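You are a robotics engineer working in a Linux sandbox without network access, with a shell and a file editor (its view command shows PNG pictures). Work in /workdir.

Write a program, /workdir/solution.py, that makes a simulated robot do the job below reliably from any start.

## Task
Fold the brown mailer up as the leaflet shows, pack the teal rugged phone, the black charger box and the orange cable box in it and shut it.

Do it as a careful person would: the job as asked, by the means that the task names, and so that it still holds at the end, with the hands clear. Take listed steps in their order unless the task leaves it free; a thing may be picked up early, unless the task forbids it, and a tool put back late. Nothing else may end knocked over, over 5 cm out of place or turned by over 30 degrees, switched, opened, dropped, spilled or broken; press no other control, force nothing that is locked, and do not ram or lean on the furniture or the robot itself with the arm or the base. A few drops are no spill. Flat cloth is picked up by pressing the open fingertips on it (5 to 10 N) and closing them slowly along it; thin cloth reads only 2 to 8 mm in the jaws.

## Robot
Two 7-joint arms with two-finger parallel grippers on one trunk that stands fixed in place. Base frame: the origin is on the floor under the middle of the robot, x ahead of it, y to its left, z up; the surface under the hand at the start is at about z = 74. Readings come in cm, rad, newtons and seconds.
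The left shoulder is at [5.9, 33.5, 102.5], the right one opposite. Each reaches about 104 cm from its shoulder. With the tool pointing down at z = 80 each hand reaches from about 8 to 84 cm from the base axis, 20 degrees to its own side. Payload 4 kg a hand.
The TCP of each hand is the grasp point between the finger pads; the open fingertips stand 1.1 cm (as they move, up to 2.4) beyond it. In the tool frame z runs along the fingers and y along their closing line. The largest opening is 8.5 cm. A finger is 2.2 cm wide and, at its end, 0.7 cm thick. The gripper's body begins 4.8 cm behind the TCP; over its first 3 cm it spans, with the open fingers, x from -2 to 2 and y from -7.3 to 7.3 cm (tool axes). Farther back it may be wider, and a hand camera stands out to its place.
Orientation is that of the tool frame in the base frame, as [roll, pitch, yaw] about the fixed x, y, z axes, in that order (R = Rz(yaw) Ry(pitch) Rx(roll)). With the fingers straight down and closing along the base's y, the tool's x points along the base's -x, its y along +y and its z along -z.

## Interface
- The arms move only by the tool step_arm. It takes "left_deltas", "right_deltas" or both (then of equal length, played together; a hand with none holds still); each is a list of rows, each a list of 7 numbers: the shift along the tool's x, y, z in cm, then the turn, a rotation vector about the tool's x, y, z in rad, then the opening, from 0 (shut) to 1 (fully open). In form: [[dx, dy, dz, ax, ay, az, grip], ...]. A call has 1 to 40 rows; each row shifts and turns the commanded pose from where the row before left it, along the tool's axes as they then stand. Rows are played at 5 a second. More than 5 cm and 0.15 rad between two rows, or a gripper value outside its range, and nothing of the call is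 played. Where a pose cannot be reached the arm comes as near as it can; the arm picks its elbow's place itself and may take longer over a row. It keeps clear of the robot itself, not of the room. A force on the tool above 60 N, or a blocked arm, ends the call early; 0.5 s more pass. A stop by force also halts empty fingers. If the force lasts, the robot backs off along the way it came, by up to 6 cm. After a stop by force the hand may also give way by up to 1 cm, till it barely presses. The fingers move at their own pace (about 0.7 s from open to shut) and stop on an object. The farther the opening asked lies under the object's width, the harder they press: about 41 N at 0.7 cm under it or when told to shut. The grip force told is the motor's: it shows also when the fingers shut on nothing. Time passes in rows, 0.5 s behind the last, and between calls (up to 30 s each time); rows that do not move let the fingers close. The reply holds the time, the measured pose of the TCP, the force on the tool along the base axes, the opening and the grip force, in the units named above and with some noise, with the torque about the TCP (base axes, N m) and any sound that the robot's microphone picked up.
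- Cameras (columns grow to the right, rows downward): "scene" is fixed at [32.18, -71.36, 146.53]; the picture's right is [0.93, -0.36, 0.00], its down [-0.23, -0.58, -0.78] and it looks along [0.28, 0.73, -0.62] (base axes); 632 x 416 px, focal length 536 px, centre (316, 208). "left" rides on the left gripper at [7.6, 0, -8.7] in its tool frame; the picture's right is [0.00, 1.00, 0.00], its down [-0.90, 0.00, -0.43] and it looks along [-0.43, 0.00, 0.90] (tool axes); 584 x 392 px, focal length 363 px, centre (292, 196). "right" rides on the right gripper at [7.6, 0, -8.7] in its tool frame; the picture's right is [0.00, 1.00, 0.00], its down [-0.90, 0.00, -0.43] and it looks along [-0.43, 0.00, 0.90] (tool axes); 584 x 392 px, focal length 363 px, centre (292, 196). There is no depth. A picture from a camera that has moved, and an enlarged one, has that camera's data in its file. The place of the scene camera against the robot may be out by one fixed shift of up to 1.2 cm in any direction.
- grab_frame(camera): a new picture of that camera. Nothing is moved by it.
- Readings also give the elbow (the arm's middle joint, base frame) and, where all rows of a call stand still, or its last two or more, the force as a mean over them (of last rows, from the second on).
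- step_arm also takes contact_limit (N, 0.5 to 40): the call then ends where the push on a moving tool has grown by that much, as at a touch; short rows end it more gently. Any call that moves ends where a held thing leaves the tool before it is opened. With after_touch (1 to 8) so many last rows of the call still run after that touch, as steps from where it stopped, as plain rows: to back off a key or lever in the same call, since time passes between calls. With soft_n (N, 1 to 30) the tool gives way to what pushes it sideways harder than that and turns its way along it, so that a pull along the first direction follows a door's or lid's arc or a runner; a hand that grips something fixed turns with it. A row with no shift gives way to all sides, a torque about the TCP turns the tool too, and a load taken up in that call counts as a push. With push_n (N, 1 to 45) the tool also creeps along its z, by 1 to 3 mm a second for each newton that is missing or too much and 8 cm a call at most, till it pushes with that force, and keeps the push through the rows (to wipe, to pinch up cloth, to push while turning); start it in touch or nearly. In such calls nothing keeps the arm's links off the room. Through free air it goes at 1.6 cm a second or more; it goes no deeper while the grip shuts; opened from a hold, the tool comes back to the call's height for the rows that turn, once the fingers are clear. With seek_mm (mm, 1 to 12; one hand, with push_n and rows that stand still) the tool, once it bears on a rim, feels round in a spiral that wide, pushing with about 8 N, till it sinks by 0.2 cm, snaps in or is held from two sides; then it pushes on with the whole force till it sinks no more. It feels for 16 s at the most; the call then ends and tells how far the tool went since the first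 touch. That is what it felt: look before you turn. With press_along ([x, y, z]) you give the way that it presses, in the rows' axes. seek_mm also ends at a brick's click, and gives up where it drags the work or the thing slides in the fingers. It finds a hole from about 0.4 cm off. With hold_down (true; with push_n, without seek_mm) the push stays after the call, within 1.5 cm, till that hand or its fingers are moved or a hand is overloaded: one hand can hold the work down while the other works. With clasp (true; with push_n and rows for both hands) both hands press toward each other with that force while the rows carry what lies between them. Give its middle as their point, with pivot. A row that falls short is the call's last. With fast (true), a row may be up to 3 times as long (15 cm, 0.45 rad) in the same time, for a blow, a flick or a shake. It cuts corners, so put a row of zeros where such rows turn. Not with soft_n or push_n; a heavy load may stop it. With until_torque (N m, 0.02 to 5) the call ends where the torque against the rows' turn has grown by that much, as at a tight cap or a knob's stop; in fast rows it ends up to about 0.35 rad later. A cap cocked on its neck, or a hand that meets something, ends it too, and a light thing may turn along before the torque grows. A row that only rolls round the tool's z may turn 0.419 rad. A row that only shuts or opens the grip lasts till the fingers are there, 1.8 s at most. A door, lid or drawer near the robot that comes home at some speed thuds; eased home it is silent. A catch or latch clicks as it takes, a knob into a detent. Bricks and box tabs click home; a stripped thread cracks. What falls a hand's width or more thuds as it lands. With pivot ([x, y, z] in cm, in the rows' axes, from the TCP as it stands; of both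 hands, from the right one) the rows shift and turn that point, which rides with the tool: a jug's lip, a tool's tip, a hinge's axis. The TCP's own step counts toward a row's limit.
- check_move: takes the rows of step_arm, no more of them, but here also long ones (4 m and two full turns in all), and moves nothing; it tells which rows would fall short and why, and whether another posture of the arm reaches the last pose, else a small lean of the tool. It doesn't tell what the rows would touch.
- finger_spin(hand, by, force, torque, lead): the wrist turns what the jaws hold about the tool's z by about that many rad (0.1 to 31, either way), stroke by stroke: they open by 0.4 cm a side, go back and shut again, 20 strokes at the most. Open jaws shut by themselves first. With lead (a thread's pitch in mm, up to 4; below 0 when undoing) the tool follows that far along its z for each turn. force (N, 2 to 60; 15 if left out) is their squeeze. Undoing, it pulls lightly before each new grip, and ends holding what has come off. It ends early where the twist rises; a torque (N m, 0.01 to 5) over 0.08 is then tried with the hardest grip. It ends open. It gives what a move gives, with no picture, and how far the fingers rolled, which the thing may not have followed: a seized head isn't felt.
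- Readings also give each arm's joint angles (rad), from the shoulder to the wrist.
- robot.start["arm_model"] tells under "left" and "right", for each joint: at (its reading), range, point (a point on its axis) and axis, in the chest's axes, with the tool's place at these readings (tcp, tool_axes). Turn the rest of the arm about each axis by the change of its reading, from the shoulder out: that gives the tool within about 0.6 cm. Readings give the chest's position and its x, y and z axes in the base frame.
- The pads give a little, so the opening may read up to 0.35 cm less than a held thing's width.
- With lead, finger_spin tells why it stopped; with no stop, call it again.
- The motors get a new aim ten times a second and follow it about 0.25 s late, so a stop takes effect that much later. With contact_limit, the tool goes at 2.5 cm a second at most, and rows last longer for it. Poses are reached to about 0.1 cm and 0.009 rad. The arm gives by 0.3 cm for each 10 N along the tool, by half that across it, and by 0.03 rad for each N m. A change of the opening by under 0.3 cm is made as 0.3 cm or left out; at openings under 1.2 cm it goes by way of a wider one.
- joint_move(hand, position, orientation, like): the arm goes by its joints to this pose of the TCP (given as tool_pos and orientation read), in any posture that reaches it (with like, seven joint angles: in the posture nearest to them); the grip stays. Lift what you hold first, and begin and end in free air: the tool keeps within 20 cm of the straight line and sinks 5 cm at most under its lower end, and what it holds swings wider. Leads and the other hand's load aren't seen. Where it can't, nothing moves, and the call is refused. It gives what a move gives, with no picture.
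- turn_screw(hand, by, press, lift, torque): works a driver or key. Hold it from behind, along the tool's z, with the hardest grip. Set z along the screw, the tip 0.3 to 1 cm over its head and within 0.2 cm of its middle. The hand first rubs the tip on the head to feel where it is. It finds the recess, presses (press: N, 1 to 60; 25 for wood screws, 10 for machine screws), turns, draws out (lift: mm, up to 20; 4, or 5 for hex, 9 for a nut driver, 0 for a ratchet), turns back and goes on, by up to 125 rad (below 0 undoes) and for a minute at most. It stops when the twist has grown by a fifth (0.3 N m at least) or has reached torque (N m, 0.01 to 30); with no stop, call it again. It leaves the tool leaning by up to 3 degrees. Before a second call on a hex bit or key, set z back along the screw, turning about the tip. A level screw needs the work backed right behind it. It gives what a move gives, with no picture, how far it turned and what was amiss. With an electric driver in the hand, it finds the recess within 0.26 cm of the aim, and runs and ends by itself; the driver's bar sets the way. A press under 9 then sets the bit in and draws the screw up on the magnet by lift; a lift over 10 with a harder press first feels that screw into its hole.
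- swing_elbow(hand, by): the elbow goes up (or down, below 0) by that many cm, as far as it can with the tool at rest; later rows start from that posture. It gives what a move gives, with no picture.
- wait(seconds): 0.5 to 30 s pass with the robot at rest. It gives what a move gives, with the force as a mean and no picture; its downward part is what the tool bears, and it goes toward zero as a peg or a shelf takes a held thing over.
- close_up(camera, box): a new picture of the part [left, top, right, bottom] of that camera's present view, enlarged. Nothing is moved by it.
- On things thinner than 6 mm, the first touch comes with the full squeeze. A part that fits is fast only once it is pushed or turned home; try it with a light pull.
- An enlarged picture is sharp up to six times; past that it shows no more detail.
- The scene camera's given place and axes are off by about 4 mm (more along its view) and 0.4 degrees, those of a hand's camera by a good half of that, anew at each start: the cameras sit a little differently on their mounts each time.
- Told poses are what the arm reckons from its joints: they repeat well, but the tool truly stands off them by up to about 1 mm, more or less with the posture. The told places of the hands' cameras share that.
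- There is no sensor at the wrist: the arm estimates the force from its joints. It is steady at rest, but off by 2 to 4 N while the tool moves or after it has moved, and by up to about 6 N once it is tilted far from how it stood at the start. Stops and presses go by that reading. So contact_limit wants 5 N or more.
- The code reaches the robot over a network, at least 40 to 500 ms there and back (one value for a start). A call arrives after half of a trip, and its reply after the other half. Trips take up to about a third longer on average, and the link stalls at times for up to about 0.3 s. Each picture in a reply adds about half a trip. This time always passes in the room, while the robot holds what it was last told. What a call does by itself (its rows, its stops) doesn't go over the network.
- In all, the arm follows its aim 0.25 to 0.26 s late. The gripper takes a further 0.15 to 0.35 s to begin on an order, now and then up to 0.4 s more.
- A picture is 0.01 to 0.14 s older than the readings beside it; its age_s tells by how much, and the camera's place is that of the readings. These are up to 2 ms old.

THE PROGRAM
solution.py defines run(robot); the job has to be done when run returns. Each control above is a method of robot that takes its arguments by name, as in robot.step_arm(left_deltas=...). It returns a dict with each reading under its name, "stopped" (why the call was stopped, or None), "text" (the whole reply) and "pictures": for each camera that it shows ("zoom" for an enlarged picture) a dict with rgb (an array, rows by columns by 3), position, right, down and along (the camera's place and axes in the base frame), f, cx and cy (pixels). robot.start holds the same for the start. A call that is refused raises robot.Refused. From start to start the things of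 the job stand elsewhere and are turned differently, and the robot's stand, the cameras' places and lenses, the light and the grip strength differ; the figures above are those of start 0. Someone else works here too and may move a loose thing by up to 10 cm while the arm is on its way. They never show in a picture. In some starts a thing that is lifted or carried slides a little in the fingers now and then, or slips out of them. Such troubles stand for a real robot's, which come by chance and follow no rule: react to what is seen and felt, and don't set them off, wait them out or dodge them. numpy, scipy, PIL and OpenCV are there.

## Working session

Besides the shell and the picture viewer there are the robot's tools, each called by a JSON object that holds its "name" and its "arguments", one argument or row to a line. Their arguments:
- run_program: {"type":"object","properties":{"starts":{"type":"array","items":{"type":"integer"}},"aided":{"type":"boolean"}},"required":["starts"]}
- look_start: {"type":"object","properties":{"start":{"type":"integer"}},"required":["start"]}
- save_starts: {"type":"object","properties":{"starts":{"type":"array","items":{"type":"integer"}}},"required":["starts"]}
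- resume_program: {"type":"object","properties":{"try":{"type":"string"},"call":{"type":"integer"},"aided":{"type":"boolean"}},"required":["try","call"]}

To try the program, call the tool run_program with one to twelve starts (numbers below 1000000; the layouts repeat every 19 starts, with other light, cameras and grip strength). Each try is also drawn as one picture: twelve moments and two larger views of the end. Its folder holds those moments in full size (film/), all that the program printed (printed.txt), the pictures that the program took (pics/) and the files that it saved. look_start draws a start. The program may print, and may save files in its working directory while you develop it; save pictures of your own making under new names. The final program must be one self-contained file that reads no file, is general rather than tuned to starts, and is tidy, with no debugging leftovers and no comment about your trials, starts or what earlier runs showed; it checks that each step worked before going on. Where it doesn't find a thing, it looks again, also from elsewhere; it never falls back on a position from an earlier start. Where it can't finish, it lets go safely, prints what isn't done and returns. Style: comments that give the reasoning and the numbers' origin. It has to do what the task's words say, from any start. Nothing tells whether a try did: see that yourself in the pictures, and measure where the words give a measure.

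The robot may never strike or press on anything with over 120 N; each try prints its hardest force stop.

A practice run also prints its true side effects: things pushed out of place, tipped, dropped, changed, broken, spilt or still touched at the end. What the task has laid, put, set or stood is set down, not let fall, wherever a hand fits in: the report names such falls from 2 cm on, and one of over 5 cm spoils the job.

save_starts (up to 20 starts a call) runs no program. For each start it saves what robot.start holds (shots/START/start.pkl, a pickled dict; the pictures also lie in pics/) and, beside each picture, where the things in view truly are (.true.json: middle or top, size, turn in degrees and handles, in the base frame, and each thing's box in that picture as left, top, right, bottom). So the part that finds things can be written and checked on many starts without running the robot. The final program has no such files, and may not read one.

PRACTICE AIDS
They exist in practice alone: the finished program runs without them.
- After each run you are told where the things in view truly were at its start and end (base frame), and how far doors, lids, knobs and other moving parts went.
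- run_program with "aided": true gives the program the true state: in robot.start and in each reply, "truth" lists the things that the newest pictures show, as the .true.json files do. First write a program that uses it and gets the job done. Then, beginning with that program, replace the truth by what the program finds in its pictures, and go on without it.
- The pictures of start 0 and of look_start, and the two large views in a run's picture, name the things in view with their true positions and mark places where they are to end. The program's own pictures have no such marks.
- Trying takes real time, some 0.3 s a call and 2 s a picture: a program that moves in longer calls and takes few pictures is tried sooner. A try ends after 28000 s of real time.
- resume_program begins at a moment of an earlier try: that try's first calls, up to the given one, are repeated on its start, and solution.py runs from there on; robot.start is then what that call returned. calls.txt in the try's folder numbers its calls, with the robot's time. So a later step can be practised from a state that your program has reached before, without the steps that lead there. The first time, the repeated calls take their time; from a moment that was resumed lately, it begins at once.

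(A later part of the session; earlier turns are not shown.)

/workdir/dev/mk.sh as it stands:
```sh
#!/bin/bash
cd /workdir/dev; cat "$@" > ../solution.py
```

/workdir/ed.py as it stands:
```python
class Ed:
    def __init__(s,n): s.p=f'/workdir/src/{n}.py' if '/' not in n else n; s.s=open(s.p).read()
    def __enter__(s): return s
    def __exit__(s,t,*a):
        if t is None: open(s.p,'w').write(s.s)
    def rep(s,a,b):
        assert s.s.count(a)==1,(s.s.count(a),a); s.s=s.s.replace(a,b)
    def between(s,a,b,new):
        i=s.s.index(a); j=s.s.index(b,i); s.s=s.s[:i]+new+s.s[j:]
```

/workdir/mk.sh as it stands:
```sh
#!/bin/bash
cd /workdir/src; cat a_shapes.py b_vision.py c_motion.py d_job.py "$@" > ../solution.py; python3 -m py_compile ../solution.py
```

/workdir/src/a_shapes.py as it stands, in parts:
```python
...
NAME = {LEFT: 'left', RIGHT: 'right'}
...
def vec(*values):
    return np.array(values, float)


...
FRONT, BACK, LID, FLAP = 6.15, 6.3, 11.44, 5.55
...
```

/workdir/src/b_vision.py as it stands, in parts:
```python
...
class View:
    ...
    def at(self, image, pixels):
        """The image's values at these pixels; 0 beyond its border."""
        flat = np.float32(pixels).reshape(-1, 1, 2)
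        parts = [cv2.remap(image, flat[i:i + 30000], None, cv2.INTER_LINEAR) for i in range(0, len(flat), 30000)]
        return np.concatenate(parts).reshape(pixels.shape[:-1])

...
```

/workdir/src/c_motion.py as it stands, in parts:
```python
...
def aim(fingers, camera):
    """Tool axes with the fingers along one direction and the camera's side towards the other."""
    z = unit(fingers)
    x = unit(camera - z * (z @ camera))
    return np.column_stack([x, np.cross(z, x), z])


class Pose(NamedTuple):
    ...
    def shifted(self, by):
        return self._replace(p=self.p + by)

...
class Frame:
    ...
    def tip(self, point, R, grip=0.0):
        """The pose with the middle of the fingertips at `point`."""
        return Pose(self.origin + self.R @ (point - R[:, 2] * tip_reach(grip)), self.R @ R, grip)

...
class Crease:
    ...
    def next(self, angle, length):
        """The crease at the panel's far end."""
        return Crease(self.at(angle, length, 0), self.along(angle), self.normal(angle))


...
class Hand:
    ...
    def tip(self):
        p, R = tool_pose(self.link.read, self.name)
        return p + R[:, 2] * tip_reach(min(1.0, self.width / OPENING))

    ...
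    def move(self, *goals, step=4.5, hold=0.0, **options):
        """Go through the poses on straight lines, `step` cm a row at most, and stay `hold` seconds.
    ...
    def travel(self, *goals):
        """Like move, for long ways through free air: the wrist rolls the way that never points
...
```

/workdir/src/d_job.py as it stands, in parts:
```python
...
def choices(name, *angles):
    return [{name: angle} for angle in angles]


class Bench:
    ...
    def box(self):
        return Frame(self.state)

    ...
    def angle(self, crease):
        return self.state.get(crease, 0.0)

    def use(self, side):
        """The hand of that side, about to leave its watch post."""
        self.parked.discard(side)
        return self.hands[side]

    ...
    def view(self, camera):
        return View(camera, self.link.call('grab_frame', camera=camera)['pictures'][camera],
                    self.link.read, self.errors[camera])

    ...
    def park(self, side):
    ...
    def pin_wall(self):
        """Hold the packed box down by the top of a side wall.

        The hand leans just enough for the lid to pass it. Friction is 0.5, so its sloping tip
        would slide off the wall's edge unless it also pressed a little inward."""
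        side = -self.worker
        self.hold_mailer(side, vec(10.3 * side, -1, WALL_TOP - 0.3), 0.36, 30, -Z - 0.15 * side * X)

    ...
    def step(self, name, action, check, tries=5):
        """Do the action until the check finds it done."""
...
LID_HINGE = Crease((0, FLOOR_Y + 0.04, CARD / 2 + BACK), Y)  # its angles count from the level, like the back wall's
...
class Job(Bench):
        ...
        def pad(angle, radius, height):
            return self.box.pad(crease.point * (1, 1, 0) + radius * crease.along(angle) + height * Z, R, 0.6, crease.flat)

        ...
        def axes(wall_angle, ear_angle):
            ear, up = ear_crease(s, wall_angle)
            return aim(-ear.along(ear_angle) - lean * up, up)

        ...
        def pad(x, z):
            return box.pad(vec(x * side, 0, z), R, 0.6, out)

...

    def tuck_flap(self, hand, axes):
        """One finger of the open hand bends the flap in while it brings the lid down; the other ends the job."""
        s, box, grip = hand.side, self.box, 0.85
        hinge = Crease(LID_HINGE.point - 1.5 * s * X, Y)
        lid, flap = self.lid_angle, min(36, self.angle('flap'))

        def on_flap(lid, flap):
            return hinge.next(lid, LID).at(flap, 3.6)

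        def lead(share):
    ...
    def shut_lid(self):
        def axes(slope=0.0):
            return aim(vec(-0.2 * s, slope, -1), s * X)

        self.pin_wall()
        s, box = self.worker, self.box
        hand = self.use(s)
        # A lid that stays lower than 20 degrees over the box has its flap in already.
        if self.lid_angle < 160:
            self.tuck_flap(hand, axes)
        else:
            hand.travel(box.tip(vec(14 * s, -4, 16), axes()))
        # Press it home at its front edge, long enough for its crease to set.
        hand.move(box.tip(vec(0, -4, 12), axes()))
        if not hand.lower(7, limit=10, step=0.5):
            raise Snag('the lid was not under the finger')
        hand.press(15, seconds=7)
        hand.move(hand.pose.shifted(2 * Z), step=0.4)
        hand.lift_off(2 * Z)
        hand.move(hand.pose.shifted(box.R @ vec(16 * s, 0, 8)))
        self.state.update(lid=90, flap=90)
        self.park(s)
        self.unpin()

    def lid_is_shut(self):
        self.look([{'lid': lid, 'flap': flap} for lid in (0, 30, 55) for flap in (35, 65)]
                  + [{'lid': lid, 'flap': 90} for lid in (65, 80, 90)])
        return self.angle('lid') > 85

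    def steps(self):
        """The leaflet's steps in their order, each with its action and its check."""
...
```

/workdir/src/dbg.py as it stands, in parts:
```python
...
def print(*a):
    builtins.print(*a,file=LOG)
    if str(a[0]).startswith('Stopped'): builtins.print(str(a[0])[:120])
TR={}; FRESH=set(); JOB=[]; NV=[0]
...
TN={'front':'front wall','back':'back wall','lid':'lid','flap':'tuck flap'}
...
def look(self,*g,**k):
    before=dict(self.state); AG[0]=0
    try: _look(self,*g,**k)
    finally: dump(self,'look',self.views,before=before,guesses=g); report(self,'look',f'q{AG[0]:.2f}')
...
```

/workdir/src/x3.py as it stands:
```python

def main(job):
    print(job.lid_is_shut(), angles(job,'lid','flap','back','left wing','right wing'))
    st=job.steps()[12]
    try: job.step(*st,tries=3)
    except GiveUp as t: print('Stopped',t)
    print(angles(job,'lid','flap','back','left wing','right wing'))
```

```bash
cd /workdir && grep -v NOTE runs/056_start7/log.txt | cut -c1-190 | tail -62
```

```text
   . 367 t700 mv<shut_lid L[ 0.1 -4.1  8. ] F[-0.  1.  0.] w0.00 R[10.2 -0.7  6.2] F[ 3. -1. 29.] w0.00 
   . 368 t701 lift_off<shut_lid L[ 0.1 -4.1 10.1] F[ 1.  1. -1.] w0.00 R[10.2 -0.7  6.2] F[ 3. -1. 29.] w0.00 
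   . 369 t703 mv<shut_lid L[-15.9  -4.2  18. ] F[ 0.  1. -1.] w0.00 R[10.2 -0.7  6.2] F[ 4. -2. 31.] w0.00 
   . 370 t705 jump<park L[-28.7   0.1  23.8] F[-1.  1. -1.] w0.00 R[10.2 -0.7  6.2] F[ 4. -2. 32.] w0.00 
   . 371 t708 mv<grip L[-29.5   0.2  25. ] F[-0.  1. -0.] w8.47 R[10.2 -0.7  6.2] F[ 3. -2. 31.] w0.00 
   . 372 t709 lift_off<unpin R[12.2 -1.2 10.2] F[-1.  0. -1.] w0.00 
   . 373 t711 mv<unpin R[27.7 -3.2 21.7] F[-1. -1. -1.] w0.00 
   . 374 t712 jump<park R[28.9 -0.2 23.9] F[ 0. -0. -1.] w0.00 
   . 375 t714 mv<grip R[29.5 -0.1 25. ] F[ 1.  0. -0.] w8.51 
#378 t714 look (52.2 -3.9 -89) err -0.3 -0.2 0 flap=25/26 lfe=90/90 q0.91
   . 379 t716 mv<hold_mailer R[13.6 -0.9 16.5] F[-1. -0. -0.] w0.00 
   . 380 t718 mv<hold_mailer R[10.3 -0.9  7. ] F[-1. -0.  1.] w0.00 
   . 381 t719 mv<lower R[10.2 -1.   6.3] F[ 0. -0.  2.] w0.00 stopped in r
   . 382 t720 press<hold_down R[10.1 -1.   6.3] F[ 4. -2. 29.] w0.00 
#384 t720 look (52.2 -3.9 -89) err -0.3 -0.2 -0 q0.93
   . 385 t723 mv<tuck_flap L[ 0.4 -1.8 19.2] F[ 0.  1. -2.] w7.29 R[10.1 -0.9  6.3] F[ 4. -2. 30.] w0.00 
   . 386 t726 mv<tuck_flap L[ 1.5 -3.7 11.9] F[1. 2. 0.] w7.29 R[10.1 -0.8  6.3] F[ 4. -2. 30.] w0.00 
   . 387 t729 mv<tuck_flap L[ 1.5 -1.4  7.6] F[-1. -2.  3.] w7.36 R[10.1 -0.8  6.3] F[ 4. -1. 30.] w0.00 
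   . 388 t730 mv<tuck_flap L[ 1.6 -2.1  7.2] F[-0.  0. -1.] w8.51 R[10.1 -0.8  6.3] F[ 4. -2. 30.] w0.00 
   . 389 t733 mv<tuck_flap L[ 1.6 -5.2  6.3] F[-0.  4.  3.] w8.51 R[10.1 -0.8  6.3] F[ 4. -2. 30.] w0.00 
   . 390 t734 mv<tuck_flap L[ 1.5 -5.3  7.2] F[ 1.  1. -2.] w8.51 R[10.1 -0.8  6.3] F[ 4. -2. 30.] w0.00 
   . 391 t735 mv<tuck_flap L[ 1.5 -5.3 11.1] F[ 1.  2. -1.] w8.51 R[10.1 -0.8  6.3] F[ 4. -2. 30.] w0.00 
   . 392 t737 mv<shut_lid L[ 0.  -3.9 12. ] F[ 0.  1. -0.] w0.00 R[10.1 -0.8  6.2] F[ 4. -0. 28.] w0.00 
   . 393 t740 mv<lower L[ 0. -4.  7.] F[ 0.  1. -0.] w0.00 R[10.1 -0.8  6.2] F[ 4. -1. 31.] w0.00 stopped in r
   . 394 t747 press<shut_lid L[ 0.1 -4.   6.9] F[-3. -3. 15.] w0.00 R[10.1 -0.8  6.2] F[ 4.  0. 30.] w0.00 
   . 395 t749 mv<shut_lid L[-0. -4.  8.] F[-1.  1. -1.] w0.00 R[10.1 -0.8  6.2] F[ 4. -0. 31.] w0.00 
   . 396 t750 lift_off<shut_lid L[-0. -4. 10.] F[ 1.  1. -1.] w0.00 R[10.1 -0.8  6.2] F[ 4. -0. 31.] w0.00 
   . 397 t752 mv<shut_lid L[-16.   -3.9  18. ] F[ 0.  1. -0.] w0.00 R[10.1 -0.8  6.2] F[ 4.  0. 31.] w0.00 
   . 398 t754 jump<park L[-28.9   0.3  23.8] F[ 1.  2. -2.] w0.00 R[10.1 -0.8  6.2] F[ 4. -0. 31.] w0.00 
   . 399 t756 mv<grip L[-29.4   0.3  25. ] F[ 0.  1. -2.] w8.51 R[10.1 -0.8  6.2] F[ 4. -0. 31.] w0.00 
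   . 400 t757 lift_off<unpin R[12.1 -1.3 10.2] F[-0.  0. -2.] w0.00 
   . 401 t759 mv<unpin R[27.5 -3.3 21.6] F[-0.  0. -1.] w0.00 
   . 402 t760 jump<park R[28.9 -0.2 23.9] F[ 0. -1. -2.] w0.00 
   . 403 t762 mv<grip R[29.5 -0.3 25. ] F[ 0. -1. -2.] w8.51 
#406 t762 look (52.3 -3.8 -89) err -0.3 -0.1 0 q0.92
   . 407 t764 mv<hold_mailer R[13.6 -1.1 16.3] F[-0.  0. -2.] w0.00 
   . 408 t766 mv<hold_mailer R[10.4 -1.   7. ] F[-1. -0.  0.] w0.00 
   . 409 t767 mv<lower R[10.3 -0.9  6.3] F[0. 0. 0.] w0.00 stopped in r
   . 410 t768 press<hold_down R[10.2 -0.9  6.2] F[ 2. -1. 28.] w0.00 
#412 t768 look (52.3 -3.9 -90) err -0.3 -0.2 -1 q0.94
   . 413 t772 mv<tuck_flap L[ 0.5 -1.9 19.3] F[-1.  2. -1.] w7.25 R[10.1 -0.8  6.2] F[ 2. -2. 31.] w0.00 
   . 414 t774 mv<tuck_flap L[ 1.5 -3.6 11.9] F[-0.  1.  1.] w7.25 R[10.1 -0.8  6.2] F[ 2. -2. 31.] w0.00 
   . 415 t777 mv<tuck_flap L[ 1.5 -1.4  7.6] F[-2. -1.  4.] w7.29 R[10.1 -0.7  6.2] F[ 2. -1. 30.] w0.00 
   . 416 t778 mv<tuck_flap L[ 1.5 -2.1  7.2] F[-0.  1.  0.] w8.51 R[10.1 -0.7  6.2] F[ 2. -1. 31.] w0.00 
   . 417 t781 mv<tuck_flap L[ 1.5 -5.1  6.3] F[-1.  4.  4.] w8.51 R[10.1 -0.7  6.2] F[ 2. -1. 31.] w0.00 
   . 418 t782 mv<tuck_flap L[ 1.5 -5.2  7.1] F[ 0.  1. -0.] w8.47 R[10.1 -0.7  6.2] F[ 2. -1. 30.] w0.00 
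   . 419 t784 mv<tuck_flap L[ 1.5 -5.2 11. ] F[ 1. -0. -1.] w8.47 R[10.1 -0.7  6.2] F[ 2. -1. 30.] w0.00 
   . 420 t785 mv<shut_lid L[-0. -4. 12.] F[ 1.  0. -0.] w0.00 R[10.1 -0.7  6.2] F[ 3. -1. 30.] w0.00 
   . 421 t788 mv<lower L[-0. -4.  7.] F[-1.  1.  3.] w0.00 R[10.1 -0.7  6.2] F[ 3. -1. 30.] w0.00 stopped in r
   . 422 t796 press<shut_lid L[ 0.  -4.   6.9] F[-4. -2. 16.] w0.00 R[10.1 -0.7  6.2] F[ 3. -0. 30.] w0.00 
   . 423 t797 mv<shut_lid L[ 0.  -4.   8.1] F[ 1.  3. -1.] w0.00 R[10.1 -0.7  6.2] F[ 3. -1. 30.] w0.00 
   . 424 t798 lift_off<shut_lid L[-0.  -4.  10.1] F[ 1.  1. -1.] w0.00 R[10.1 -0.7  6.2] F[ 3. -0. 30.] w0.00 
   . 425 t800 mv<shut_lid L[-16.   -4.   18.2] F[ 1.  1. -1.] w0.00 R[10.1 -0.7  6.2] F[ 3. -1. 30.] w0.00 
   . 426 t802 jump<park L[-29.    0.3  23.9] F[ 0.  1. -1.] w0.00 R[10.1 -0.7  6.2] F[ 2. -0. 29.] w0.00 
   . 427 t804 mv<grip L[-29.5   0.2  25. ] F[ 0.  1. -1.] w8.47 R[10.1 -0.7  6.2] F[ 2. -1. 30.] w0.00 
   . 428 t805 lift_off<unpin R[12.2 -1.3 10.2] F[-1.  1. -3.] w0.00 
   . 429 t807 mv<unpin R[27.6 -3.1 21.5] F[-1.  0. -1.] w0.00 
   . 430 t808 jump<park R[28.8 -0.2 23.9] F[-1. -1. -1.] w0.00 
   . 431 t810 mv<grip R[29.4 -0.2 25. ] F[-1. -0. -1.] w8.47 
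#434 t810 look (52.4 -3.7 -89) err -0.3 -0.1 -0 q0.92
Stopped shutting the lid did not work
flap=26 lw=88 rw=89
```

```bash
cd /workdir && python3 - <<'E'
from ed import Ed
with Ed('d_job') as e:
    e.rep("""        lid, flap = self.lid_angle, min(36, self.angle('flap'))
""","""        lid, flap = self.lid_angle, min(36, self.angle('flap'))
        # The flap bends only while the lid bears against the finger. A lid that has been down before is
        # slack as far as where it rests, so it is first taken 18 degrees beyond that.
        low = max(148, lid + 18)
""")
    e.rep("lid + share * (148 - lid), flap","lid + share * (low - lid), flap")
    e.rep("""        hand.move(*[box.pad(on_flap(148, bend), axes(), grip, -Y) for bend in (60, 75, 90, 100)],
""","""        hand.move(*[box.pad(on_flap(*angles), axes(), grip, -Y)
                    for angles in ((low, 60), ((low + 148) / 2, 75), (148, 90), (148, 100))],
""")
E
./mk.sh dbg.py xr.py x3.py
```

```text
(no output)
```

{"name": "resume_program", "arguments": {
  "try": "040_start7",
  "call": 344,
  "aided": true
}}

```text
start 7: the program ran to its end; ended at 808 s after 91 calls; force stops 0; side effects: none; picture: runs/057_start7/film.png
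truly, at the start (base frame, cm): brown mailer middle [42.7, -8.1, 74.1], turned -71.0 degrees; teal rugged phone middle [41.2, 28.7, 74.8], turned 176.0 degrees; brown mailer inside top [43.1, -7.9, 74.3], turned -71.0 degrees; black charger box middle [45.3, -39.8, 75.3], turned -149.0 degrees; orange cable box middle [69.4, -39.6, 74.9], turned 149.0 degrees; brown mailer right inner wall middle [49.2, -26.9, 74.1], turned to 0.0 degrees (shut 90.0, open 0.0); brown mailer right wall top middle [48.0, -23.7, 74.1], turned to 0.0 degrees (shut 90.0, open 0.0); brown mailer right outer wall middle [46.9, -20.4, 74.1], turned to -0.0 degrees (shut 90.0, open 0.0); brown mailer right front ear middle [38.2, -22.4, 74.1], turned to -0.0 degrees (shut 90.0, open 0.0); brown mailer left back ear middle [47.2, 6.3, 74.1], turned to 0.0 degrees (shut 90.0, open 0.0); brown mailer right back ear middle [55.1, -16.6, 74.1], turned to -0.0 degrees (shut 90.0, open 0.0); brown mailer left wall top middle [37.3, 7.5, 74.1], turned to -0.0 degrees (shut 90.0, open 0.0); brown mailer left inner wall middle [36.2, 10.8, 74.1], turned to 0.0 degrees (shut 90.0, open 0.0); brown mailer left outer wall middle [38.5, 4.2, 74.1], turned to -0.0 degrees (shut 90.0, open 0.0); brown mailer left lid wing middle [56.1, 8.2, 74.1], turned to 0.0 degrees (shut 90.0, open 0.0); brown mailer back wall middle [51.3, -5.1, 74.1], turned to -0.0 degrees (shut 90.0, open 0.0)
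truly, at the end (base frame, cm): brown mailer middle [52.6, -3.6, 74.1], turned -89.0 degrees; teal rugged phone middle [51.6, -3.9, 75.1], turned 1.0 degrees; orange cable box middle [52.4, -7.0, 76.8], turned -88.0 degrees; brown mailer left lid wing middle [52.2, 5.1, 81.7], turned to 88.2 degrees (shut 90.0, open 0.0); black cased phone middle [62.6, 42.5, 79.7], turned -90.0 degrees; brown mailer left wall top middle [52.5, 5.9, 80.5], turned to 82.0 degrees (shut 90.0, open 0.0); brown mailer right lid wing middle [52.5, -12.4, 81.7], turned to 89.0 degrees (shut 90.0, open 0.0); brown mailer right wall top middle [52.8, -13.1, 80.5], turned to 82.6 degrees (shut 90.0, open 0.0); brown mailer left outer wall middle [52.4, 6.2, 77.3], turned to 89.6 degrees (shut 90.0, open 0.0); blue narrow plug middle [43.2, 40.3, 74.4], turned -90.0 degrees; brown mailer right outer wall middle [52.8, -13.5, 77.3], turned to 89.6 degrees (shut 90.0, open 0.0); brown mailer left inner wall middle [52.5, 5.5, 77.4], turned to 97.3 degrees (shut 90.0, open 0.0); brown mailer left front ear middle [49.2, 5.8, 77.1], turned to 89.5 degrees (shut 90.0, open 0.0); brown mailer right inner wall middle [52.8, -12.8, 77.4], turned to 96.7 degrees (shut 90.0, open 0.0); blue wide plug middle [43.2, 44.7, 74.4], turned -90.0 degrees; brown mailer tuck flap middle [46.1, -3.7, 87.1], turned to 26.3 degrees (shut 90.0, open 0.0)
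truly, parts that move: brown mailer right inner wall turns from 90 (shut) to 0 (open) degrees: 0 at the start, 0 to 97.9 on the way, 96.7 at the end; brown mailer right wall top turns from 90 (shut) to 0 (open) degrees: 0 at the start, 0 to 82.6 on the way, 82.6 at the end; brown mailer right outer wall turns from 90 (shut) to 0 (open) degrees: -0 at the start, -0 to 90.4 on the way, 89.6 at the end; brown mailer right front ear turns from 90 (shut) to 0 (open) degrees: -0 at the start, -0 to 90.2 on the way, 89.5 at the end; brown mailer left back ear turns from 90 (shut) to 0 (open) degrees: 0 at the start, 0 to 0 on the way, 0 at the end; brown mailer right back ear turns from 90 (shut) to 0 (open) degrees: -0 at the start, -0 to -0 on the way, -0 at the end; brown mailer left wall top turns from 90 (shut) to 0 (open) degrees: -0 at the start, -0 to 82 on the way, 82 at the end; brown mailer left inner wall turns from 90 (shut) to 0 (open) degrees: 0 at the start, 0 to 97.8 on the way, 97.3 at the end
Stopped
```

```bash
cd /workdir && grep -v NOTE runs/057_start7/log.txt | cut -c1-190 | head -40
```

```text
#349 t662 look (52.0 -3.9 -89) err -0.4 -0.1 0 front=89 back=89 lid=57 flap=34/35 lo=90/90 lt=90/82 li=90/98 lfe=90 lbe=90 lw=87/88 ro=90/90 rt=90/81 ri=90/98 rfe=90/90 rbe=90 rw=97/89 q0.81
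False flap=35 lw=88 rw=89
   . 351 t664 mv<hold_mailer R[13.7 -1.  16.4] F[1. 0. 0.] w0.00 
   . 352 t666 mv<hold_mailer R[10.4 -1.   7. ] F[-0.  0.  0.] w0.00 
   . 353 t667 mv<lower R[10.3 -1.   6.3] F[1. 0. 1.] w0.00 stopped in r
   . 354 t668 press<hold_down R[10.2 -1.   6.2] F[ 3. -3. 28.] w0.00 
#356 t668 look (52.0 -4.0 -90) err -0.4 -0.2 -1 front=89/91 back=89/91 lid=57/54 q0.89
   . 357 t672 mv<tuck_flap L[ 0.4 -2.3 18.8] F[ 0.  1. -1.] w7.25 R[10.2 -0.9  6.2] F[ 3. -3. 32.] w0.00 
   . 358 t674 mv<tuck_flap L[ 1.5 -4.7  7.9] F[1. 1. 1.] w7.25 R[10.2 -0.9  6.2] F[ 3. -3. 32.] w0.00 
   . 359 t678 mv<tuck_flap L[ 1.5 -1.4  7.5] F[-2.  0.  4.] w7.29 R[10.2 -0.9  6.2] F[ 2. -2. 32.] w0.00 
   . 360 t680 mv<tuck_flap L[ 1.5 -2.1  7.2] F[-0.  2.  1.] w8.51 R[10.2 -0.8  6.2] F[ 4. -2. 32.] w0.00 
   . 361 t682 mv<tuck_flap L[ 1.6 -5.1  6.2] F[-0.  4.  3.] w8.51 R[10.2 -0.8  6.2] F[ 3. -2. 32.] w0.00 
   . 362 t684 mv<tuck_flap L[ 1.6 -5.3  7.1] F[-1.  1. -0.] w8.51 R[10.2 -0.8  6.2] F[ 3. -2. 32.] w0.00 
   . 363 t685 mv<tuck_flap L[ 1.5 -5.4 11. ] F[-0.  1. -1.] w8.51 R[10.2 -0.8  6.2] F[ 3. -2. 32.] w0.00 
   . 364 t687 mv<shut_lid L[ 0. -4. 12.] F[ 1.  1. -0.] w0.00 R[10.2 -0.8  6.2] F[ 3. -1. 31.] w0.00 
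   . 365 t690 mv<lower L[-0. -4.  7.] F[-0.  0.  1.] w0.00 R[10.2 -0.8  6.2] F[ 3. -1. 31.] w0.00 stopped in r
   . 366 t697 press<shut_lid L[ 0.  -4.   6.9] F[-4. -3. 15.] w0.00 R[10.2 -0.8  6.2] F[ 3. -1. 31.] w0.00 
   . 367 t699 mv<shut_lid L[ 0.  -4.   8.1] F[-1.  0.  0.] w0.00 R[10.2 -0.8  6.2] F[ 3. -1. 31.] w0.00 
   . 368 t700 lift_off<shut_lid L[ 0.1 -4.  10.1] F[-1.  0. -0.] w0.00 R[10.2 -0.8  6.2] F[ 3. -1. 31.] w0.00 
   . 369 t701 mv<shut_lid L[-16.   -4.1  18.1] F[ 1.  1. -1.] w0.00 R[10.2 -0.8  6.2] F[ 3. -1. 31.] w0.00 
   . 370 t704 jump<park L[-28.8   0.2  23.8] F[ 1.  0. -2.] w0.00 R[10.2 -0.8  6.2] F[ 2. -1. 31.] w0.00 
   . 371 t705 mv<grip L[-29.4   0.2  25. ] F[-1.  2. -1.] w8.47 R[10.1 -0.8  6.2] F[ 2. -1. 31.] w0.00 
   . 372 t707 lift_off<unpin R[12.3 -1.2 10.2] F[-1.  0. -1.] w0.00 
   . 373 t709 mv<unpin R[27.7 -3.2 21.7] F[-0. -1. -0.] w0.00 
   . 374 t710 jump<park R[28.9 -0.2 23.9] F[-1. -0. -1.] w0.00 
   . 375 t712 mv<grip R[29.5 -0.2 25. ] F[-0. -1. -1.] w8.51 
#378 t712 look (52.2 -3.9 -89) err -0.3 -0.2 0 flap=25/26 lfe=90/90 q0.92
   . 379 t714 mv<hold_mailer R[13.7 -1.1 16.4] F[ 0.  1. -2.] w0.00 
   . 380 t715 mv<hold_mailer R[10.3 -1.   7. ] F[-1. -1.  0.] w0.00 
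   . 381 t717 mv<lower R[10.3 -1.   6.3] F[-1. -0. -0.] w0.00 stopped in r
   . 382 t718 press<hold_down R[10.2 -1.   6.2] F[ 0. -2. 28.] w0.00 
#384 t718 look (52.2 -3.9 -89) err -0.3 -0.2 -0 q0.93
   . 385 t721 mv<tuck_flap L[ 0.5 -1.8 19.3] F[-0.  1. -1.] w7.29 R[10.1 -0.8  6.2] F[ 1. -2. 31.] w0.00 
   . 386 t724 mv<tuck_flap L[ 1.5 -4.6  8. ] F[-1.  1.  2.] w7.33 R[10.1 -0.8  6.2] F[ 1. -2. 31.] w0.00 
   . 387 t727 mv<tuck_flap L[ 1.4 -1.4  7.6] F[-0. -1.  5.] w7.36 R[10.1 -0.8  6.2] F[ 2. -2. 31.] w0.00 
   . 388 t728 mv<tuck_flap L[ 1.5 -2.   7.2] F[-0.  1. -0.] w8.51 R[10.1 -0.8  6.2] F[ 2. -2. 31.] w0.00 
   . 389 t731 mv<tuck_flap L[ 1.5 -5.2  6.3] F[-0.  2.  3.] w8.51 R[10.1 -0.8  6.2] F[ 1. -2. 31.] w0.00 
   . 390 t732 mv<tuck_flap L[ 1.4 -5.2  7.1] F[ 0.  1. -1.] w8.51 R[10.1 -0.8  6.2] F[ 2. -2. 31.] w0.00 
   . 391 t734 mv<tuck_flap L[ 1.4 -5.3 11.2] F[ 0.  0. -2.] w8.51 R[10.1 -0.8  6.2] F[ 1. -2. 31.] w0.00 
   . 392 t735 mv<shut_lid L[-0.  -3.9 12.1] F[-0.  1. -0.] w0.00 R[10.1 -0.8  6.2] F[ 2. -1. 30.] w0.00 
```

```bash
cd /workdir && cat > src/x3.py <<'E'

def main(job):
    job.lid_is_shut(); job.pin_wall()
    s=job.worker; hand=job.use(s)
    def axes(slope=0.0): return aim(vec(-0.2 * s, slope, -1), s * X)
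    mv=Hand.move; n=[0]
    def slow(self,*goals,**k):
        if len(goals)<6 or n[0]>1 or k.get('step')==4.9: return mv(self,*goals,**k)
        n[0]+=1
        for g in goals:
            mv(self,g,**k); job.view(NAME[s]); t1={k:TR['brown mailer '+TN[k]]['now'] for k in('lid','flap') if 'brown mailer '+TN[k] in FRESH}
            print('X',t1,angles(job,'lid','flap','back'))
    Hand.move=slow
    job.tuck_flap(hand,axes)
E
./mk.sh dbg.py xr.py x3.py
```

```text
(no output)
```

{"name": "resume_program", "arguments": {
  "try": "040_start7",
  "call": 344,
  "aided": true
}}

```text
start 7: the program ran to its end; ended at 696 s after 64 calls; force stops 0; side effects: mailer flap is still touched; mailer right side is still touched; mailer right roll is still touched; picture: runs/058_start7/film.png
truly, at the start (base frame, cm): brown mailer middle [42.7, -8.1, 74.1], turned -71.0 degrees; teal rugged phone middle [41.2, 28.7, 74.8], turned 176.0 degrees; brown mailer inside top [43.1, -7.9, 74.3], turned -71.0 degrees; black charger box middle [45.3, -39.8, 75.3], turned -149.0 degrees; orange cable box middle [69.4, -39.6, 74.9], turned 149.0 degrees; brown mailer right inner wall middle [49.2, -26.9, 74.1], turned to 0.0 degrees (shut 90.0, open 0.0); brown mailer right wall top middle [48.0, -23.7, 74.1], turned to 0.0 degrees (shut 90.0, open 0.0); brown mailer right outer wall middle [46.9, -20.4, 74.1], turned to -0.0 degrees (shut 90.0, open 0.0); brown mailer right front ear middle [38.2, -22.4, 74.1], turned to -0.0 degrees (shut 90.0, open 0.0); brown mailer left back ear middle [47.2, 6.3, 74.1], turned to 0.0 degrees (shut 90.0, open 0.0); brown mailer right back ear middle [55.1, -16.6, 74.1], turned to -0.0 degrees (shut 90.0, open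 0.0); brown mailer left wall top middle [37.3, 7.5, 74.1], turned to -0.0 degrees (shut 90.0, open 0.0); brown mailer left inner wall middle [36.2, 10.8, 74.1], turned to 0.0 degrees (shut 90.0, open 0.0); brown mailer left outer wall middle [38.5, 4.2, 74.1], turned to -0.0 degrees (shut 90.0, open 0.0); brown mailer left lid wing middle [56.1, 8.2, 74.1], turned to 0.0 degrees (shut 90.0, open 0.0); brown mailer back wall middle [51.3, -5.1, 74.1], turned to -0.0 degrees (shut 90.0, open 0.0)
truly, at the end (base frame, cm): teal rugged phone middle [51.4, -4.0, 75.1], turned 2.0 degrees; orange cable box middle [52.2, -7.2, 76.8], turned -88.0 degrees; brown mailer tuck flap middle [45.0, -3.9, 84.6], turned to 32.6 degrees (shut 90.0, open 0.0); brown mailer right wall top middle [52.7, -13.2, 80.5], turned to 81.5 degrees (shut 90.0, open 0.0); brown mailer right lid wing middle [52.2, -12.5, 80.6], turned to 89.0 degrees (shut 90.0, open 0.0); brown mailer right outer wall middle [52.7, -13.5, 77.3], turned to 90.4 degrees (shut 90.0, open 0.0); brown mailer right inner wall middle [52.7, -12.8, 77.4], turned to 97.7 degrees (shut 90.0, open 0.0); brown mailer lid middle [53.0, -3.7, 82.8], turned to 65.1 degrees (shut 90.0, open 0.0); brown mailer front wall middle [46.6, -3.9, 77.3], turned to 90.6 degrees (shut 90.0, open 0.0); brown mailer left wall top middle [52.3, 5.8, 80.5], turned to 81.6 degrees (shut 90.0, open 0.0); brown mailer back wall middle [58.3, -3.6, 77.3], turned to 91.2 degrees (shut 90.0, open 0.0); brown mailer left inner wall middle [52.3, 5.4, 77.5], turned to 97.7 degrees (shut 90.0, open 0.0); brown mailer left outer wall middle [52.3, 6.1, 77.3], turned to 89.6 degrees (shut 90.0, open 0.0); mailer leaflet middle [82.5, -11.1, 87.3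], turned -91.0 degrees
truly, parts that move: brown mailer right inner wall turns from 90 (shut) to 0 (open) degrees: 0 at the start, 0 to 97.9 on the way, 97.7 at the end; brown mailer right wall top turns from 90 (shut) to 0 (open) degrees: 0 at the start, 0 to 81.5 on the way, 81.5 at the end; brown mailer right outer wall turns from 90 (shut) to 0 (open) degrees: -0 at the start, -0 to 90.4 on the way, 90.4 at the end; brown mailer right front ear turns from 90 (shut) to 0 (open) degrees: -0 at the start, -0 to 90 on the way, 90 at the end; brown mailer left back ear turns from 90 (shut) to 0 (open) degrees: 0 at the start, 0 to 0 on the way, 0 at the end; brown mailer right back ear turns from 90 (shut) to 0 (open) degrees: -0 at the start, -0 to -0 on the way, -0 at the end; brown mailer left wall top turns from 90 (shut) to 0 (open) degrees: -0 at the start, -0 to 81.6 on the way, 81.6 at the end; brown mailer left inner wall turns from 90 (shut) to 0 (open) degrees: 0 at the start, 0 to 97.8 on the way, 97.7 at the end
```

```bash
cd /workdir && grep -v NOTE runs/058_start7/log.txt | cut -c1-100 | head -60; ls runs/058_start7/pics | tail -40
```

```text
#349 t662 look (52.0 -3.9 -89) err -0.4 -0.1 0 front=89 back=89 lid=57 flap=34/35 lo=90/90 lt=90/82 
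   . 350 t664 mv<hold_mailer R[13.7 -1.  16.5] F[ 1.  1. -1.] w0.00 
   . 351 t665 mv<hold_mailer R[10.3 -1.   7. ] F[ 0.  0. -0.] w0.00 
   . 352 t667 mv<lower R[10.4 -1.   6.3] F[0. 0. 1.] w0.00 stopped in r
   . 353 t668 press<hold_down R[10.3 -1.   6.2] F[ 3. -4. 28.] w0.00 
#355 t668 look (52.1 -4.0 -90) err -0.3 -0.2 -1 front=89/91 back=89/91 lid=57/54 q0.88
   . 356 t671 mv<slow L[ 0.5 -2.3 18.8] F[-0.  1. -2.] w7.25 R[10.2 -0.9  6.2] F[ 3. -2. 31.] w0.00 
   . 357 t672 mv<slow L[ 1.5 -3.4 14.3] F[-0.  1. -0.] w7.25 R[10.2 -0.9  6.2] F[ 3. -3. 32.] w0.00 
X {'lid': 54.5, 'flap': 34.6} lid=54 flap=35 back=91
   . 360 t673 mv<slow L[ 1.5 -3.8 12.4] F[ 0.  1. -0.] w7.25 R[10.2 -0.9  6.2] F[ 3. -3. 32.] w0.00 
X {'lid': 57.8, 'flap': 34.9} lid=58 flap=35 back=91
   . 363 t674 mv<slow L[ 1.6 -4.  11.8] F[0. 1. 1.] w7.25 R[10.2 -0.9  6.2] F[ 3. -3. 31.] w0.00 
X {'lid': 60.5, 'flap': 34.9} lid=60 flap=35 back=91
   . 366 t675 mv<slow L[ 1.5 -4.2 11.1] F[0. 2. 1.] w7.25 R[10.2 -0.9  6.2] F[ 3. -2. 31.] w0.00 
X {'lid': 63.0, 'flap': 34.9} lid=63 flap=35 back=91
   . 369 t676 mv<slow L[ 1.6 -4.4 10.5] F[0. 0. 1.] w7.25 R[10.2 -0.9  6.2] F[ 3. -2. 31.] w0.00 
X {'lid': 65.5, 'flap': 35.0} lid=66 flap=35 back=91
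   . 372 t677 mv<slow L[ 1.6 -4.5  9.9] F[ 1. -0.  0.] w7.25 R[10.2 -0.9  6.2] F[ 3. -2. 31.] w0.00 
X {'lid': 68.1, 'flap': 35.0} lid=68 flap=35 back=91
   . 375 t679 mv<slow L[ 1.5 -4.6  9.3] F[0. 1. 1.] w7.25 R[10.2 -0.9  6.2] F[ 3. -2. 31.] w0.00 
X {'lid': 70.6, 'flap': 35.0} lid=71 flap=35 back=91
   . 378 t680 mv<slow L[ 1.5 -4.7  8.5] F[2. 3. 0.] w7.25 R[10.2 -0.9  6.2] F[ 3. -2. 31.] w0.00 
X {'lid': 74.3, 'flap': 34.5} lid=74 flap=34 back=91
   . 381 t682 mv<slow L[ 1.5 -4.8  7.9] F[0. 1. 2.] w7.25 R[10.2 -0.9  6.2] F[ 2. -2. 31.] w0.00 
X {'lid': 79.0, 'flap': 34.5} lid=79 flap=34 back=91
   . 384 t683 mv<slow L[ 1.5 -4.2  7.1] F[ 1. -0.  2.] w7.25 R[10.2 -0.9  6.2] F[ 2. -2. 31.] w0.00 
X {'lid': 85.4, 'flap': 34.3} lid=85 flap=34 back=91
   . 387 t684 mv<slow L[ 1.5 -3.3  8.4] F[-1. -0. -0.] w7.25 R[10.2 -0.9  6.2] F[ 2. -2. 31.] w0.00 
X {'lid': 76.6, 'flap': 34.3} lid=77 flap=34 back=91
   . 390 t685 mv<slow L[ 1.5 -2.2  9.6] F[-0. -0.  0.] w7.25 R[10.2 -0.9  6.2] F[ 2. -2. 31.] w0.00 
X {'lid': 73.2, 'flap': 34.4} lid=73 flap=34 back=91
   . 393 t686 mv<slow L[ 1.5 -1.6  9.3] F[ 0. -1.  1.] w7.25 R[10.2 -0.9  6.2] F[ 2. -2. 31.] w0.00 
X {'lid': 75.7, 'flap': 34.4} lid=76 flap=34 back=90
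   . 396 t688 mv<slow L[ 1.5 -1.2  8.6] F[-0. -4.  3.] w7.29 R[10.2 -0.9  6.2] F[ 2. -2. 31.] w0.00 
X {'lid': 79.4, 'flap': 34.4} lid=79 flap=34 back=90
   . 399 t689 mv<slow L[ 1.5 -1.4  7.8] F[-1. -2.  1.] w7.29 R[10.2 -0.9  6.2] F[ 2. -2. 31.] w0.00 
X {'lid': 85.3, 'flap': 34.4} lid=85 flap=34 back=89
   . 402 t690 mv<slow L[ 1.5 -1.5  7.5] F[-2.  0.  5.] w7.29 R[10.2 -0.9  6.2] F[ 2. -2. 31.] w0.00 
X {'lid': 88.5, 'flap': 30.1} lid=88 flap=30 back=89
   . 405 t691 mv<slow L[ 1.5 -2.2  7.1] F[-1.  3.  1.] w8.47 R[10.2 -0.8  6.2] F[ 2. -2. 31.] w0.00 
   . 406 t694 mv<slow L[ 1.5 -5.1  6.3] F[-1.  5.  4.] w8.51 R[10.2 -0.8  6.2] F[ 2. -2. 31.] w0.00 
   . 407 t695 mv<slow L[ 1.5 -5.3  7.1] F[-0.  1.  1.] w8.47 R[10.2 -0.8  6.2] F[ 2. -2. 31.] w0.00 
   . 408 t696 mv<slow L[ 1.5 -5.3 11. ] F[ 1.  1. -3.] w8.47 R[10.2 -0.8  6.2] F[ 2. -2. 31.] w0.00 
424_left.json
424_left.png
425_zoom.json
425_zoom.png
427_left.json
427_left.png
428_zoom.json
428_zoom.png
430_left.json
430_left.png
431_zoom.json
431_zoom.png
433_left.json
433_left.png
434_zoom.json
434_zoom.png
436_left.json
436_left.png
437_zoom.json
437_zoom.png
439_left.json
439_left.png
440_zoom.json
440_zoom.png
442_left.json
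442_left.png
443_zoom.json
443_zoom.png
445_left.json
445_left.png
446_zoom.json
446_zoom.png
448_left.json
448_left.png
449_zoom.json
449_zoom.png
451_left.json
451_left.png
452_zoom.json
452_zoom.png
```

```bash
cd /workdir && python3 - <<'E'
from ed import Ed
with Ed('d_job') as e:
    e.rep("""        lid, flap = self.lid_angle, min(36, self.angle('flap'))
        # The flap bends only while the lid bears against the finger. A lid that has been down before is
        # slack as far as where it rests, so it is first taken 18 degrees beyond that.
        low = max(148, lid + 18)
""","""        lid, flap = self.lid_angle, self.angle('flap')
        ready = max(45, flap)  # the lid's stiffness alone bends the flap to 45 degrees on the way down
""")
    e.rep("lid + share * (low - lid), flap + share * (45 - flap)","lid + share * (148 - lid), flap + share * (ready - flap)")
    e.rep("""        hand.move(*[box.pad(on_flap(*angles), axes(), grip, -Y)
                    for angles in ((low, 60), ((low + 148) / 2, 75), (148, 90), (148, 100))],
""","""        hand.move(*[box.pad(on_flap(148, bend), axes(), grip, -Y) for bend in (60, 75, 90, 100) if bend > ready],
""")
    e.rep("""    def tuck_flap(self, hand, axes):
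""","""    def refold_flap(self, hand):
        \"\"\"A lid that has been down before is slack, and ducks under the finger unless its flap stands at
        60 degrees. A push on the flap's edge, which aims at the lid's hinge, folds it that far.\"\"\"
        box, s, lid, flap = self.box, hand.side, self.lid_angle, self.angle('flap')

        def push(share, gap=0.0):
            edge = LID_HINGE.next(lid + share * (140 - lid), LID).at(flap + share * (122 - flap), FLAP, 0)
            return box.tip(edge + vec(2 * s, -1.1 - gap, -1.2), aim(vec(0, -0.15 * (1 - share), -1), -Y))

        hand.travel(push(0, 2).shifted(box.R @ vec(14 * s, 0, 6)), push(0, 2).shifted(4 * Z))
        hand.move(push(0, 2), *map(push, np.linspace(0, 1, 9)), step=1, hold=5)
        hand.move(*map(push, (0.8, 0.6, 0.4)), push(0.4, 2), push(0.4, 2).shifted(box.R @ vec(16 * s, 0, 6)), step=2)
        self.state.update(lid=140 - self.angle('back'), flap=65)
        self.park(s)
        self.look(choices('lid', 50, 40, 60), choices('flap', 65, 50, 35))

    def tuck_flap(self, hand, axes):
""")
    e.rep("""        hand = self.use(s)
        # A lid that stays lower""","""        if 120 < self.lid_angle < 160:
            self.refold_flap(self.use(s))
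        hand = self.use(s)
        # A lid that stays lower""")
E
cat > src/x3.py <<'E'

def main(job):
    print(job.lid_is_shut(), angles(job,'lid','flap','back','left wing','right wing'))
    st=job.steps()[12]
    try: job.step(*st,tries=2)
    except GiveUp as t: print('Stopped',t)
    print(angles(job,'lid','flap','back','left wing','right wing'))
E
./mk.sh dbg.py xr.py x3.py
```

```text
(no output)
```

{"name": "resume_program", "arguments": {
  "try": "040_start7",
  "call": 344,
  "aided": true
}}

```text
start 7: the program ran to its end; ended at 749 s after 45 calls; force stops 0; side effects: none; picture: runs/059_start7/film.png
truly, at the start (base frame, cm): brown mailer middle [42.7, -8.1, 74.1], turned -71.0 degrees; teal rugged phone middle [41.2, 28.7, 74.8], turned 176.0 degrees; brown mailer inside top [43.1, -7.9, 74.3], turned -71.0 degrees; black charger box middle [45.3, -39.8, 75.3], turned -149.0 degrees; orange cable box middle [69.4, -39.6, 74.9], turned 149.0 degrees; brown mailer right inner wall middle [49.2, -26.9, 74.1], turned to 0.0 degrees (shut 90.0, open 0.0); brown mailer right wall top middle [48.0, -23.7, 74.1], turned to 0.0 degrees (shut 90.0, open 0.0); brown mailer right outer wall middle [46.9, -20.4, 74.1], turned to -0.0 degrees (shut 90.0, open 0.0); brown mailer right front ear middle [38.2, -22.4, 74.1], turned to -0.0 degrees (shut 90.0, open 0.0); brown mailer left back ear middle [47.2, 6.3, 74.1], turned to 0.0 degrees (shut 90.0, open 0.0); brown mailer right back ear middle [55.1, -16.6, 74.1], turned to -0.0 degrees (shut 90.0, open 0.0); brown mailer left wall top middle [37.3, 7.5, 74.1], turned to -0.0 degrees (shut 90.0, open 0.0); brown mailer left inner wall middle [36.2, 10.8, 74.1], turned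 to 0.0 degrees (shut 90.0, open 0.0); brown mailer left outer wall middle [38.5, 4.2, 74.1], turned to -0.0 degrees (shut 90.0, open 0.0); brown mailer left lid wing middle [56.1, 8.2, 74.1], turned to 0.0 degrees (shut 90.0, open 0.0); brown mailer back wall middle [51.3, -5.1, 74.1], turned to -0.0 degrees (shut 90.0, open 0.0)
truly, at the end (base frame, cm): black cased phone middle [62.6, 42.5, 79.7], turned -90.0 degrees; brown mailer left wall top middle [52.3, 5.8, 80.5], turned to 81.6 degrees (shut 90.0, open 0.0); brown mailer right wall top middle [52.8, -13.2, 80.5], turned to 81.8 degrees (shut 90.0, open 0.0); brown mailer left outer wall middle [52.3, 6.2, 77.3], turned to 89.6 degrees (shut 90.0, open 0.0); blue narrow plug middle [43.2, 40.3, 74.4], turned -90.0 degrees; brown mailer right outer wall middle [52.8, -13.5, 77.3], turned to 89.6 degrees (shut 90.0, open 0.0); brown mailer left lid wing middle [52.4, 5.1, 77.9], turned to 89.1 degrees (shut 90.0, open 0.0); brown mailer left inner wall middle [52.3, 5.5, 77.4], turned to 97.7 degrees (shut 90.0, open 0.0); brown mailer right lid wing middle [52.8, -12.4, 77.9], turned to 89.1 degrees (shut 90.0, open 0.0); brown mailer right inner wall middle [52.8, -12.8, 77.4], turned to 97.5 degrees (shut 90.0, open 0.0); brown mailer right front ear middle [49.5, -13.3, 77.2], turned to 89.5 degrees (shut 90.0, open 0.0); blue wide plug middle [43.2, 44.7, 74.4], turned -90.0 degrees; white cased phone middle [62.6, 51.5, 79.7], turned -90.0 degrees; blue usb cable middle [35.1, 42.5, 74.2]; brown mailer lid middle [52.6, -3.7, 80.2], turned to 91.5 degrees (shut 90.0, open 0.0); yellow narrow plug middle [43.2, 50.1, 74.4], turned -90.0 degrees
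truly, parts that move: brown mailer right inner wall turns from 90 (shut) to 0 (open) degrees: 0 at the start, 0 to 97.9 on the way, 97.5 at the end; brown mailer right wall top turns from 90 (shut) to 0 (open) degrees: 0 at the start, 0 to 81.8 on the way, 81.8 at the end; brown mailer right outer wall turns from 90 (shut) to 0 (open) degrees: -0 at the start, -0 to 90.4 on the way, 89.6 at the end; brown mailer right front ear turns from 90 (shut) to 0 (open) degrees: -0 at the start, -0 to 90.3 on the way, 89.5 at the end; brown mailer left back ear turns from 90 (shut) to 0 (open) degrees: 0 at the start, 0 to 0 on the way, 0 at the end; brown mailer right back ear turns from 90 (shut) to 0 (open) degrees: -0 at the start, -0 to -0 on the way, -0 at the end; brown mailer left wall top turns from 90 (shut) to 0 (open) degrees: -0 at the start, -0 to 81.6 on the way, 81.6 at the end; brown mailer left inner wall turns from 90 (shut) to 0 (open) degrees: 0 at the start, 0 to 97.8 on the way, 97.7 at the end
```

```bash
cd /workdir && grep -v NOTE runs/059_start7/log.txt | cut -c1-130 | head -60
```

```text
#349 t662 look (52.0 -3.9 -89) err -0.4 -0.1 0 front=89 back=89 lid=57 flap=34/35 lo=90/90 lt=90/82 li=90/98 lfe=90 lbe=90 lw=87/8
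False flap=35 lw=88 rw=89
   . 351 t664 mv<hold_mailer R[13.6 -1.  16.5] F[ 0.  0. -1.] w0.00 
   . 352 t665 mv<hold_mailer R[10.4 -1.   7. ] F[-0.  0. -0.] w0.00 
   . 353 t667 mv<lower R[10.4 -1.   6.3] F[ 1. -0.  1.] w0.00 stopped in r
   . 354 t668 press<hold_down R[10.3 -1.   6.2] F[ 3. -3. 28.] w0.00 
#356 t668 look (52.1 -4.0 -90) err -0.3 -0.2 -1 front=89/91 back=89/91 lid=57/54 q0.89
   . 357 t677 mv<refold_flap L[-16.9 -11.6  18.1] F[-1.  1. -1.] w0.00 R[10.2 -0.9  6.2] F[ 2. -3. 32.] w0.00 
   . 358 t680 mv<refold_flap L[ -2.  -12.1  15.7] F[-1.  0. -1.] w0.00 R[10.2 -0.9  6.2] F[ 3. -2. 32.] w0.00 
   . 359 t688 mv<refold_flap L[-2.1 -4.8  7.1] F[ 0. -2.  1.] w0.00 R[10.2 -0.9  6.2] F[ 3. -2. 31.] w0.00 
   . 360 t690 mv<refold_flap L[-2.1 -4.8  7.1] F[ 0. -1.  1.] w0.00 R[10.2 -0.9  6.2] F[ 3. -2. 32.] w0.00 
   HOLD front=91 lid=48 flap=116 lo=90 lt=82 li=98 lw=88 ro=90 rt=82 ri=98 rfe=90 rw=89
   . 362 t693 mv<refold_flap L[-18.1 -11.1  15. ] F[ 1.  1. -1.] w0.00 R[10.2 -0.9  6.2] F[ 3. -2. 31.] w0.00 
   . 363 t703 jump<park L[-28.9   0.2  23.9] F[ 1.  0. -1.] w0.00 R[10.2 -0.9  6.2] F[ 2. -1. 31.] w0.00 
   . 364 t705 mv<grip L[-29.5   0.2  25. ] F[-0.  2. -1.] w8.47 R[10.1 -0.9  6.2] F[ 2. -1. 31.] w0.00 
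#366 t705 look (52.3 -3.9 -89) err -0.2 -0.2 -0 lid=50/50 flap=68/67 q0.95
   . 367 t708 mv<tuck_flap L[ 0.5 -1.9 18.1] F[-0.  1.  0.] w7.29 R[10.2 -1.2  6.2] F[ 2. -1. 31.] w0.00 
   . 368 t710 mv<tuck_flap L[ 1.5 -3.1 10.5] F[-1.  2.  1.] w7.29 R[10.2 -1.2  6.2] F[ 2. -1. 31.] w0.00 
   . 369 t713 mv<tuck_flap L[ 1.5 -1.3  7.5] F[ 0. -0.  3.] w7.33 R[10.2 -1.2  6.2] F[ 2. -1. 31.] w0.00 
   . 370 t715 mv<tuck_flap L[ 1.5 -2.1  7.2] F[-1.  2.  1.] w8.51 R[10.2 -1.2  6.2] F[ 2. -1. 31.] w0.00 
   . 371 t718 mv<tuck_flap L[ 1.5 -5.2  6.2] F[0. 3. 2.] w8.51 R[10.2 -1.2  6.2] F[ 2. -1. 31.] w0.00 
   . 372 t719 mv<tuck_flap L[ 1.6 -5.3  7. ] F[ 0.  1. -2.] w8.47 R[10.2 -1.2  6.2] F[ 2. -1. 31.] w0.00 
   . 373 t720 mv<tuck_flap L[ 1.5 -5.3 11. ] F[ 0.  1. -1.] w8.47 R[10.2 -1.2  6.2] F[ 2. -1. 31.] w0.00 
   . 374 t722 mv<shut_lid L[ 0.1 -4.3 11.9] F[-0.  2. -1.] w0.00 R[10.2 -1.2  6.2] F[ 2. -1. 31.] w0.00 
   . 375 t725 mv<lower L[ 0.  -4.3  6.3] F[1. 0. 1.] w0.00 R[10.2 -1.2  6.2] F[ 2. -1. 31.] w0.00 stopped in r
   . 376 t732 press<shut_lid L[ 0.  -4.2  6.2] F[-3. -3. 15.] w0.00 R[10.2 -1.2  6.2] F[ 2. -0. 30.] w0.00 
   . 377 t734 mv<shut_lid L[ 0.1 -4.3  7.4] F[ 0.  1. -2.] w0.00 R[10.2 -1.2  6.2] F[ 2. -1. 30.] w0.00 
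   . 378 t735 lift_off<shut_lid L[ 0.1 -4.3  9.4] F[-0.  1. -2.] w0.00 R[10.2 -1.2  6.2] F[ 2. -1. 30.] w0.00 
   . 379 t737 mv<shut_lid L[-15.9  -4.1  17.3] F[-0.  1. -0.] w0.00 R[10.2 -1.2  6.2] F[ 2. -0. 30.] w0.00 
   . 380 t740 jump<park L[-28.7   0.5  23.8] F[ 1.  1. -2.] w0.00 R[10.2 -1.2  6.2] F[ 2. -1. 31.] w0.00 
   . 381 t742 mv<grip L[-29.5   0.6  25. ] F[ 1.  1. -1.] w8.51 R[10.2 -1.2  6.2] F[ 2. -0. 30.] w0.00 
   . 382 t744 lift_off<unpin R[12.3 -1.7 10.2] F[-1. -1. -1.] w0.00 
   . 383 t745 mv<unpin R[27.7 -3.7 21.6] F[-0.  0. -1.] w0.00 
   . 384 t746 jump<park R[28.8 -0.5 23.9] F[-0.  0. -1.] w0.00 
   . 385 t748 mv<grip R[29.5 -0.5 25. ] F[-0.  0. -1.] w8.51 
#388 t748 look (52.4 -3.8 -89) err -0.1 -0.1 0 lid=91/92 flap=90 q0.97
lw=89 rw=89
```

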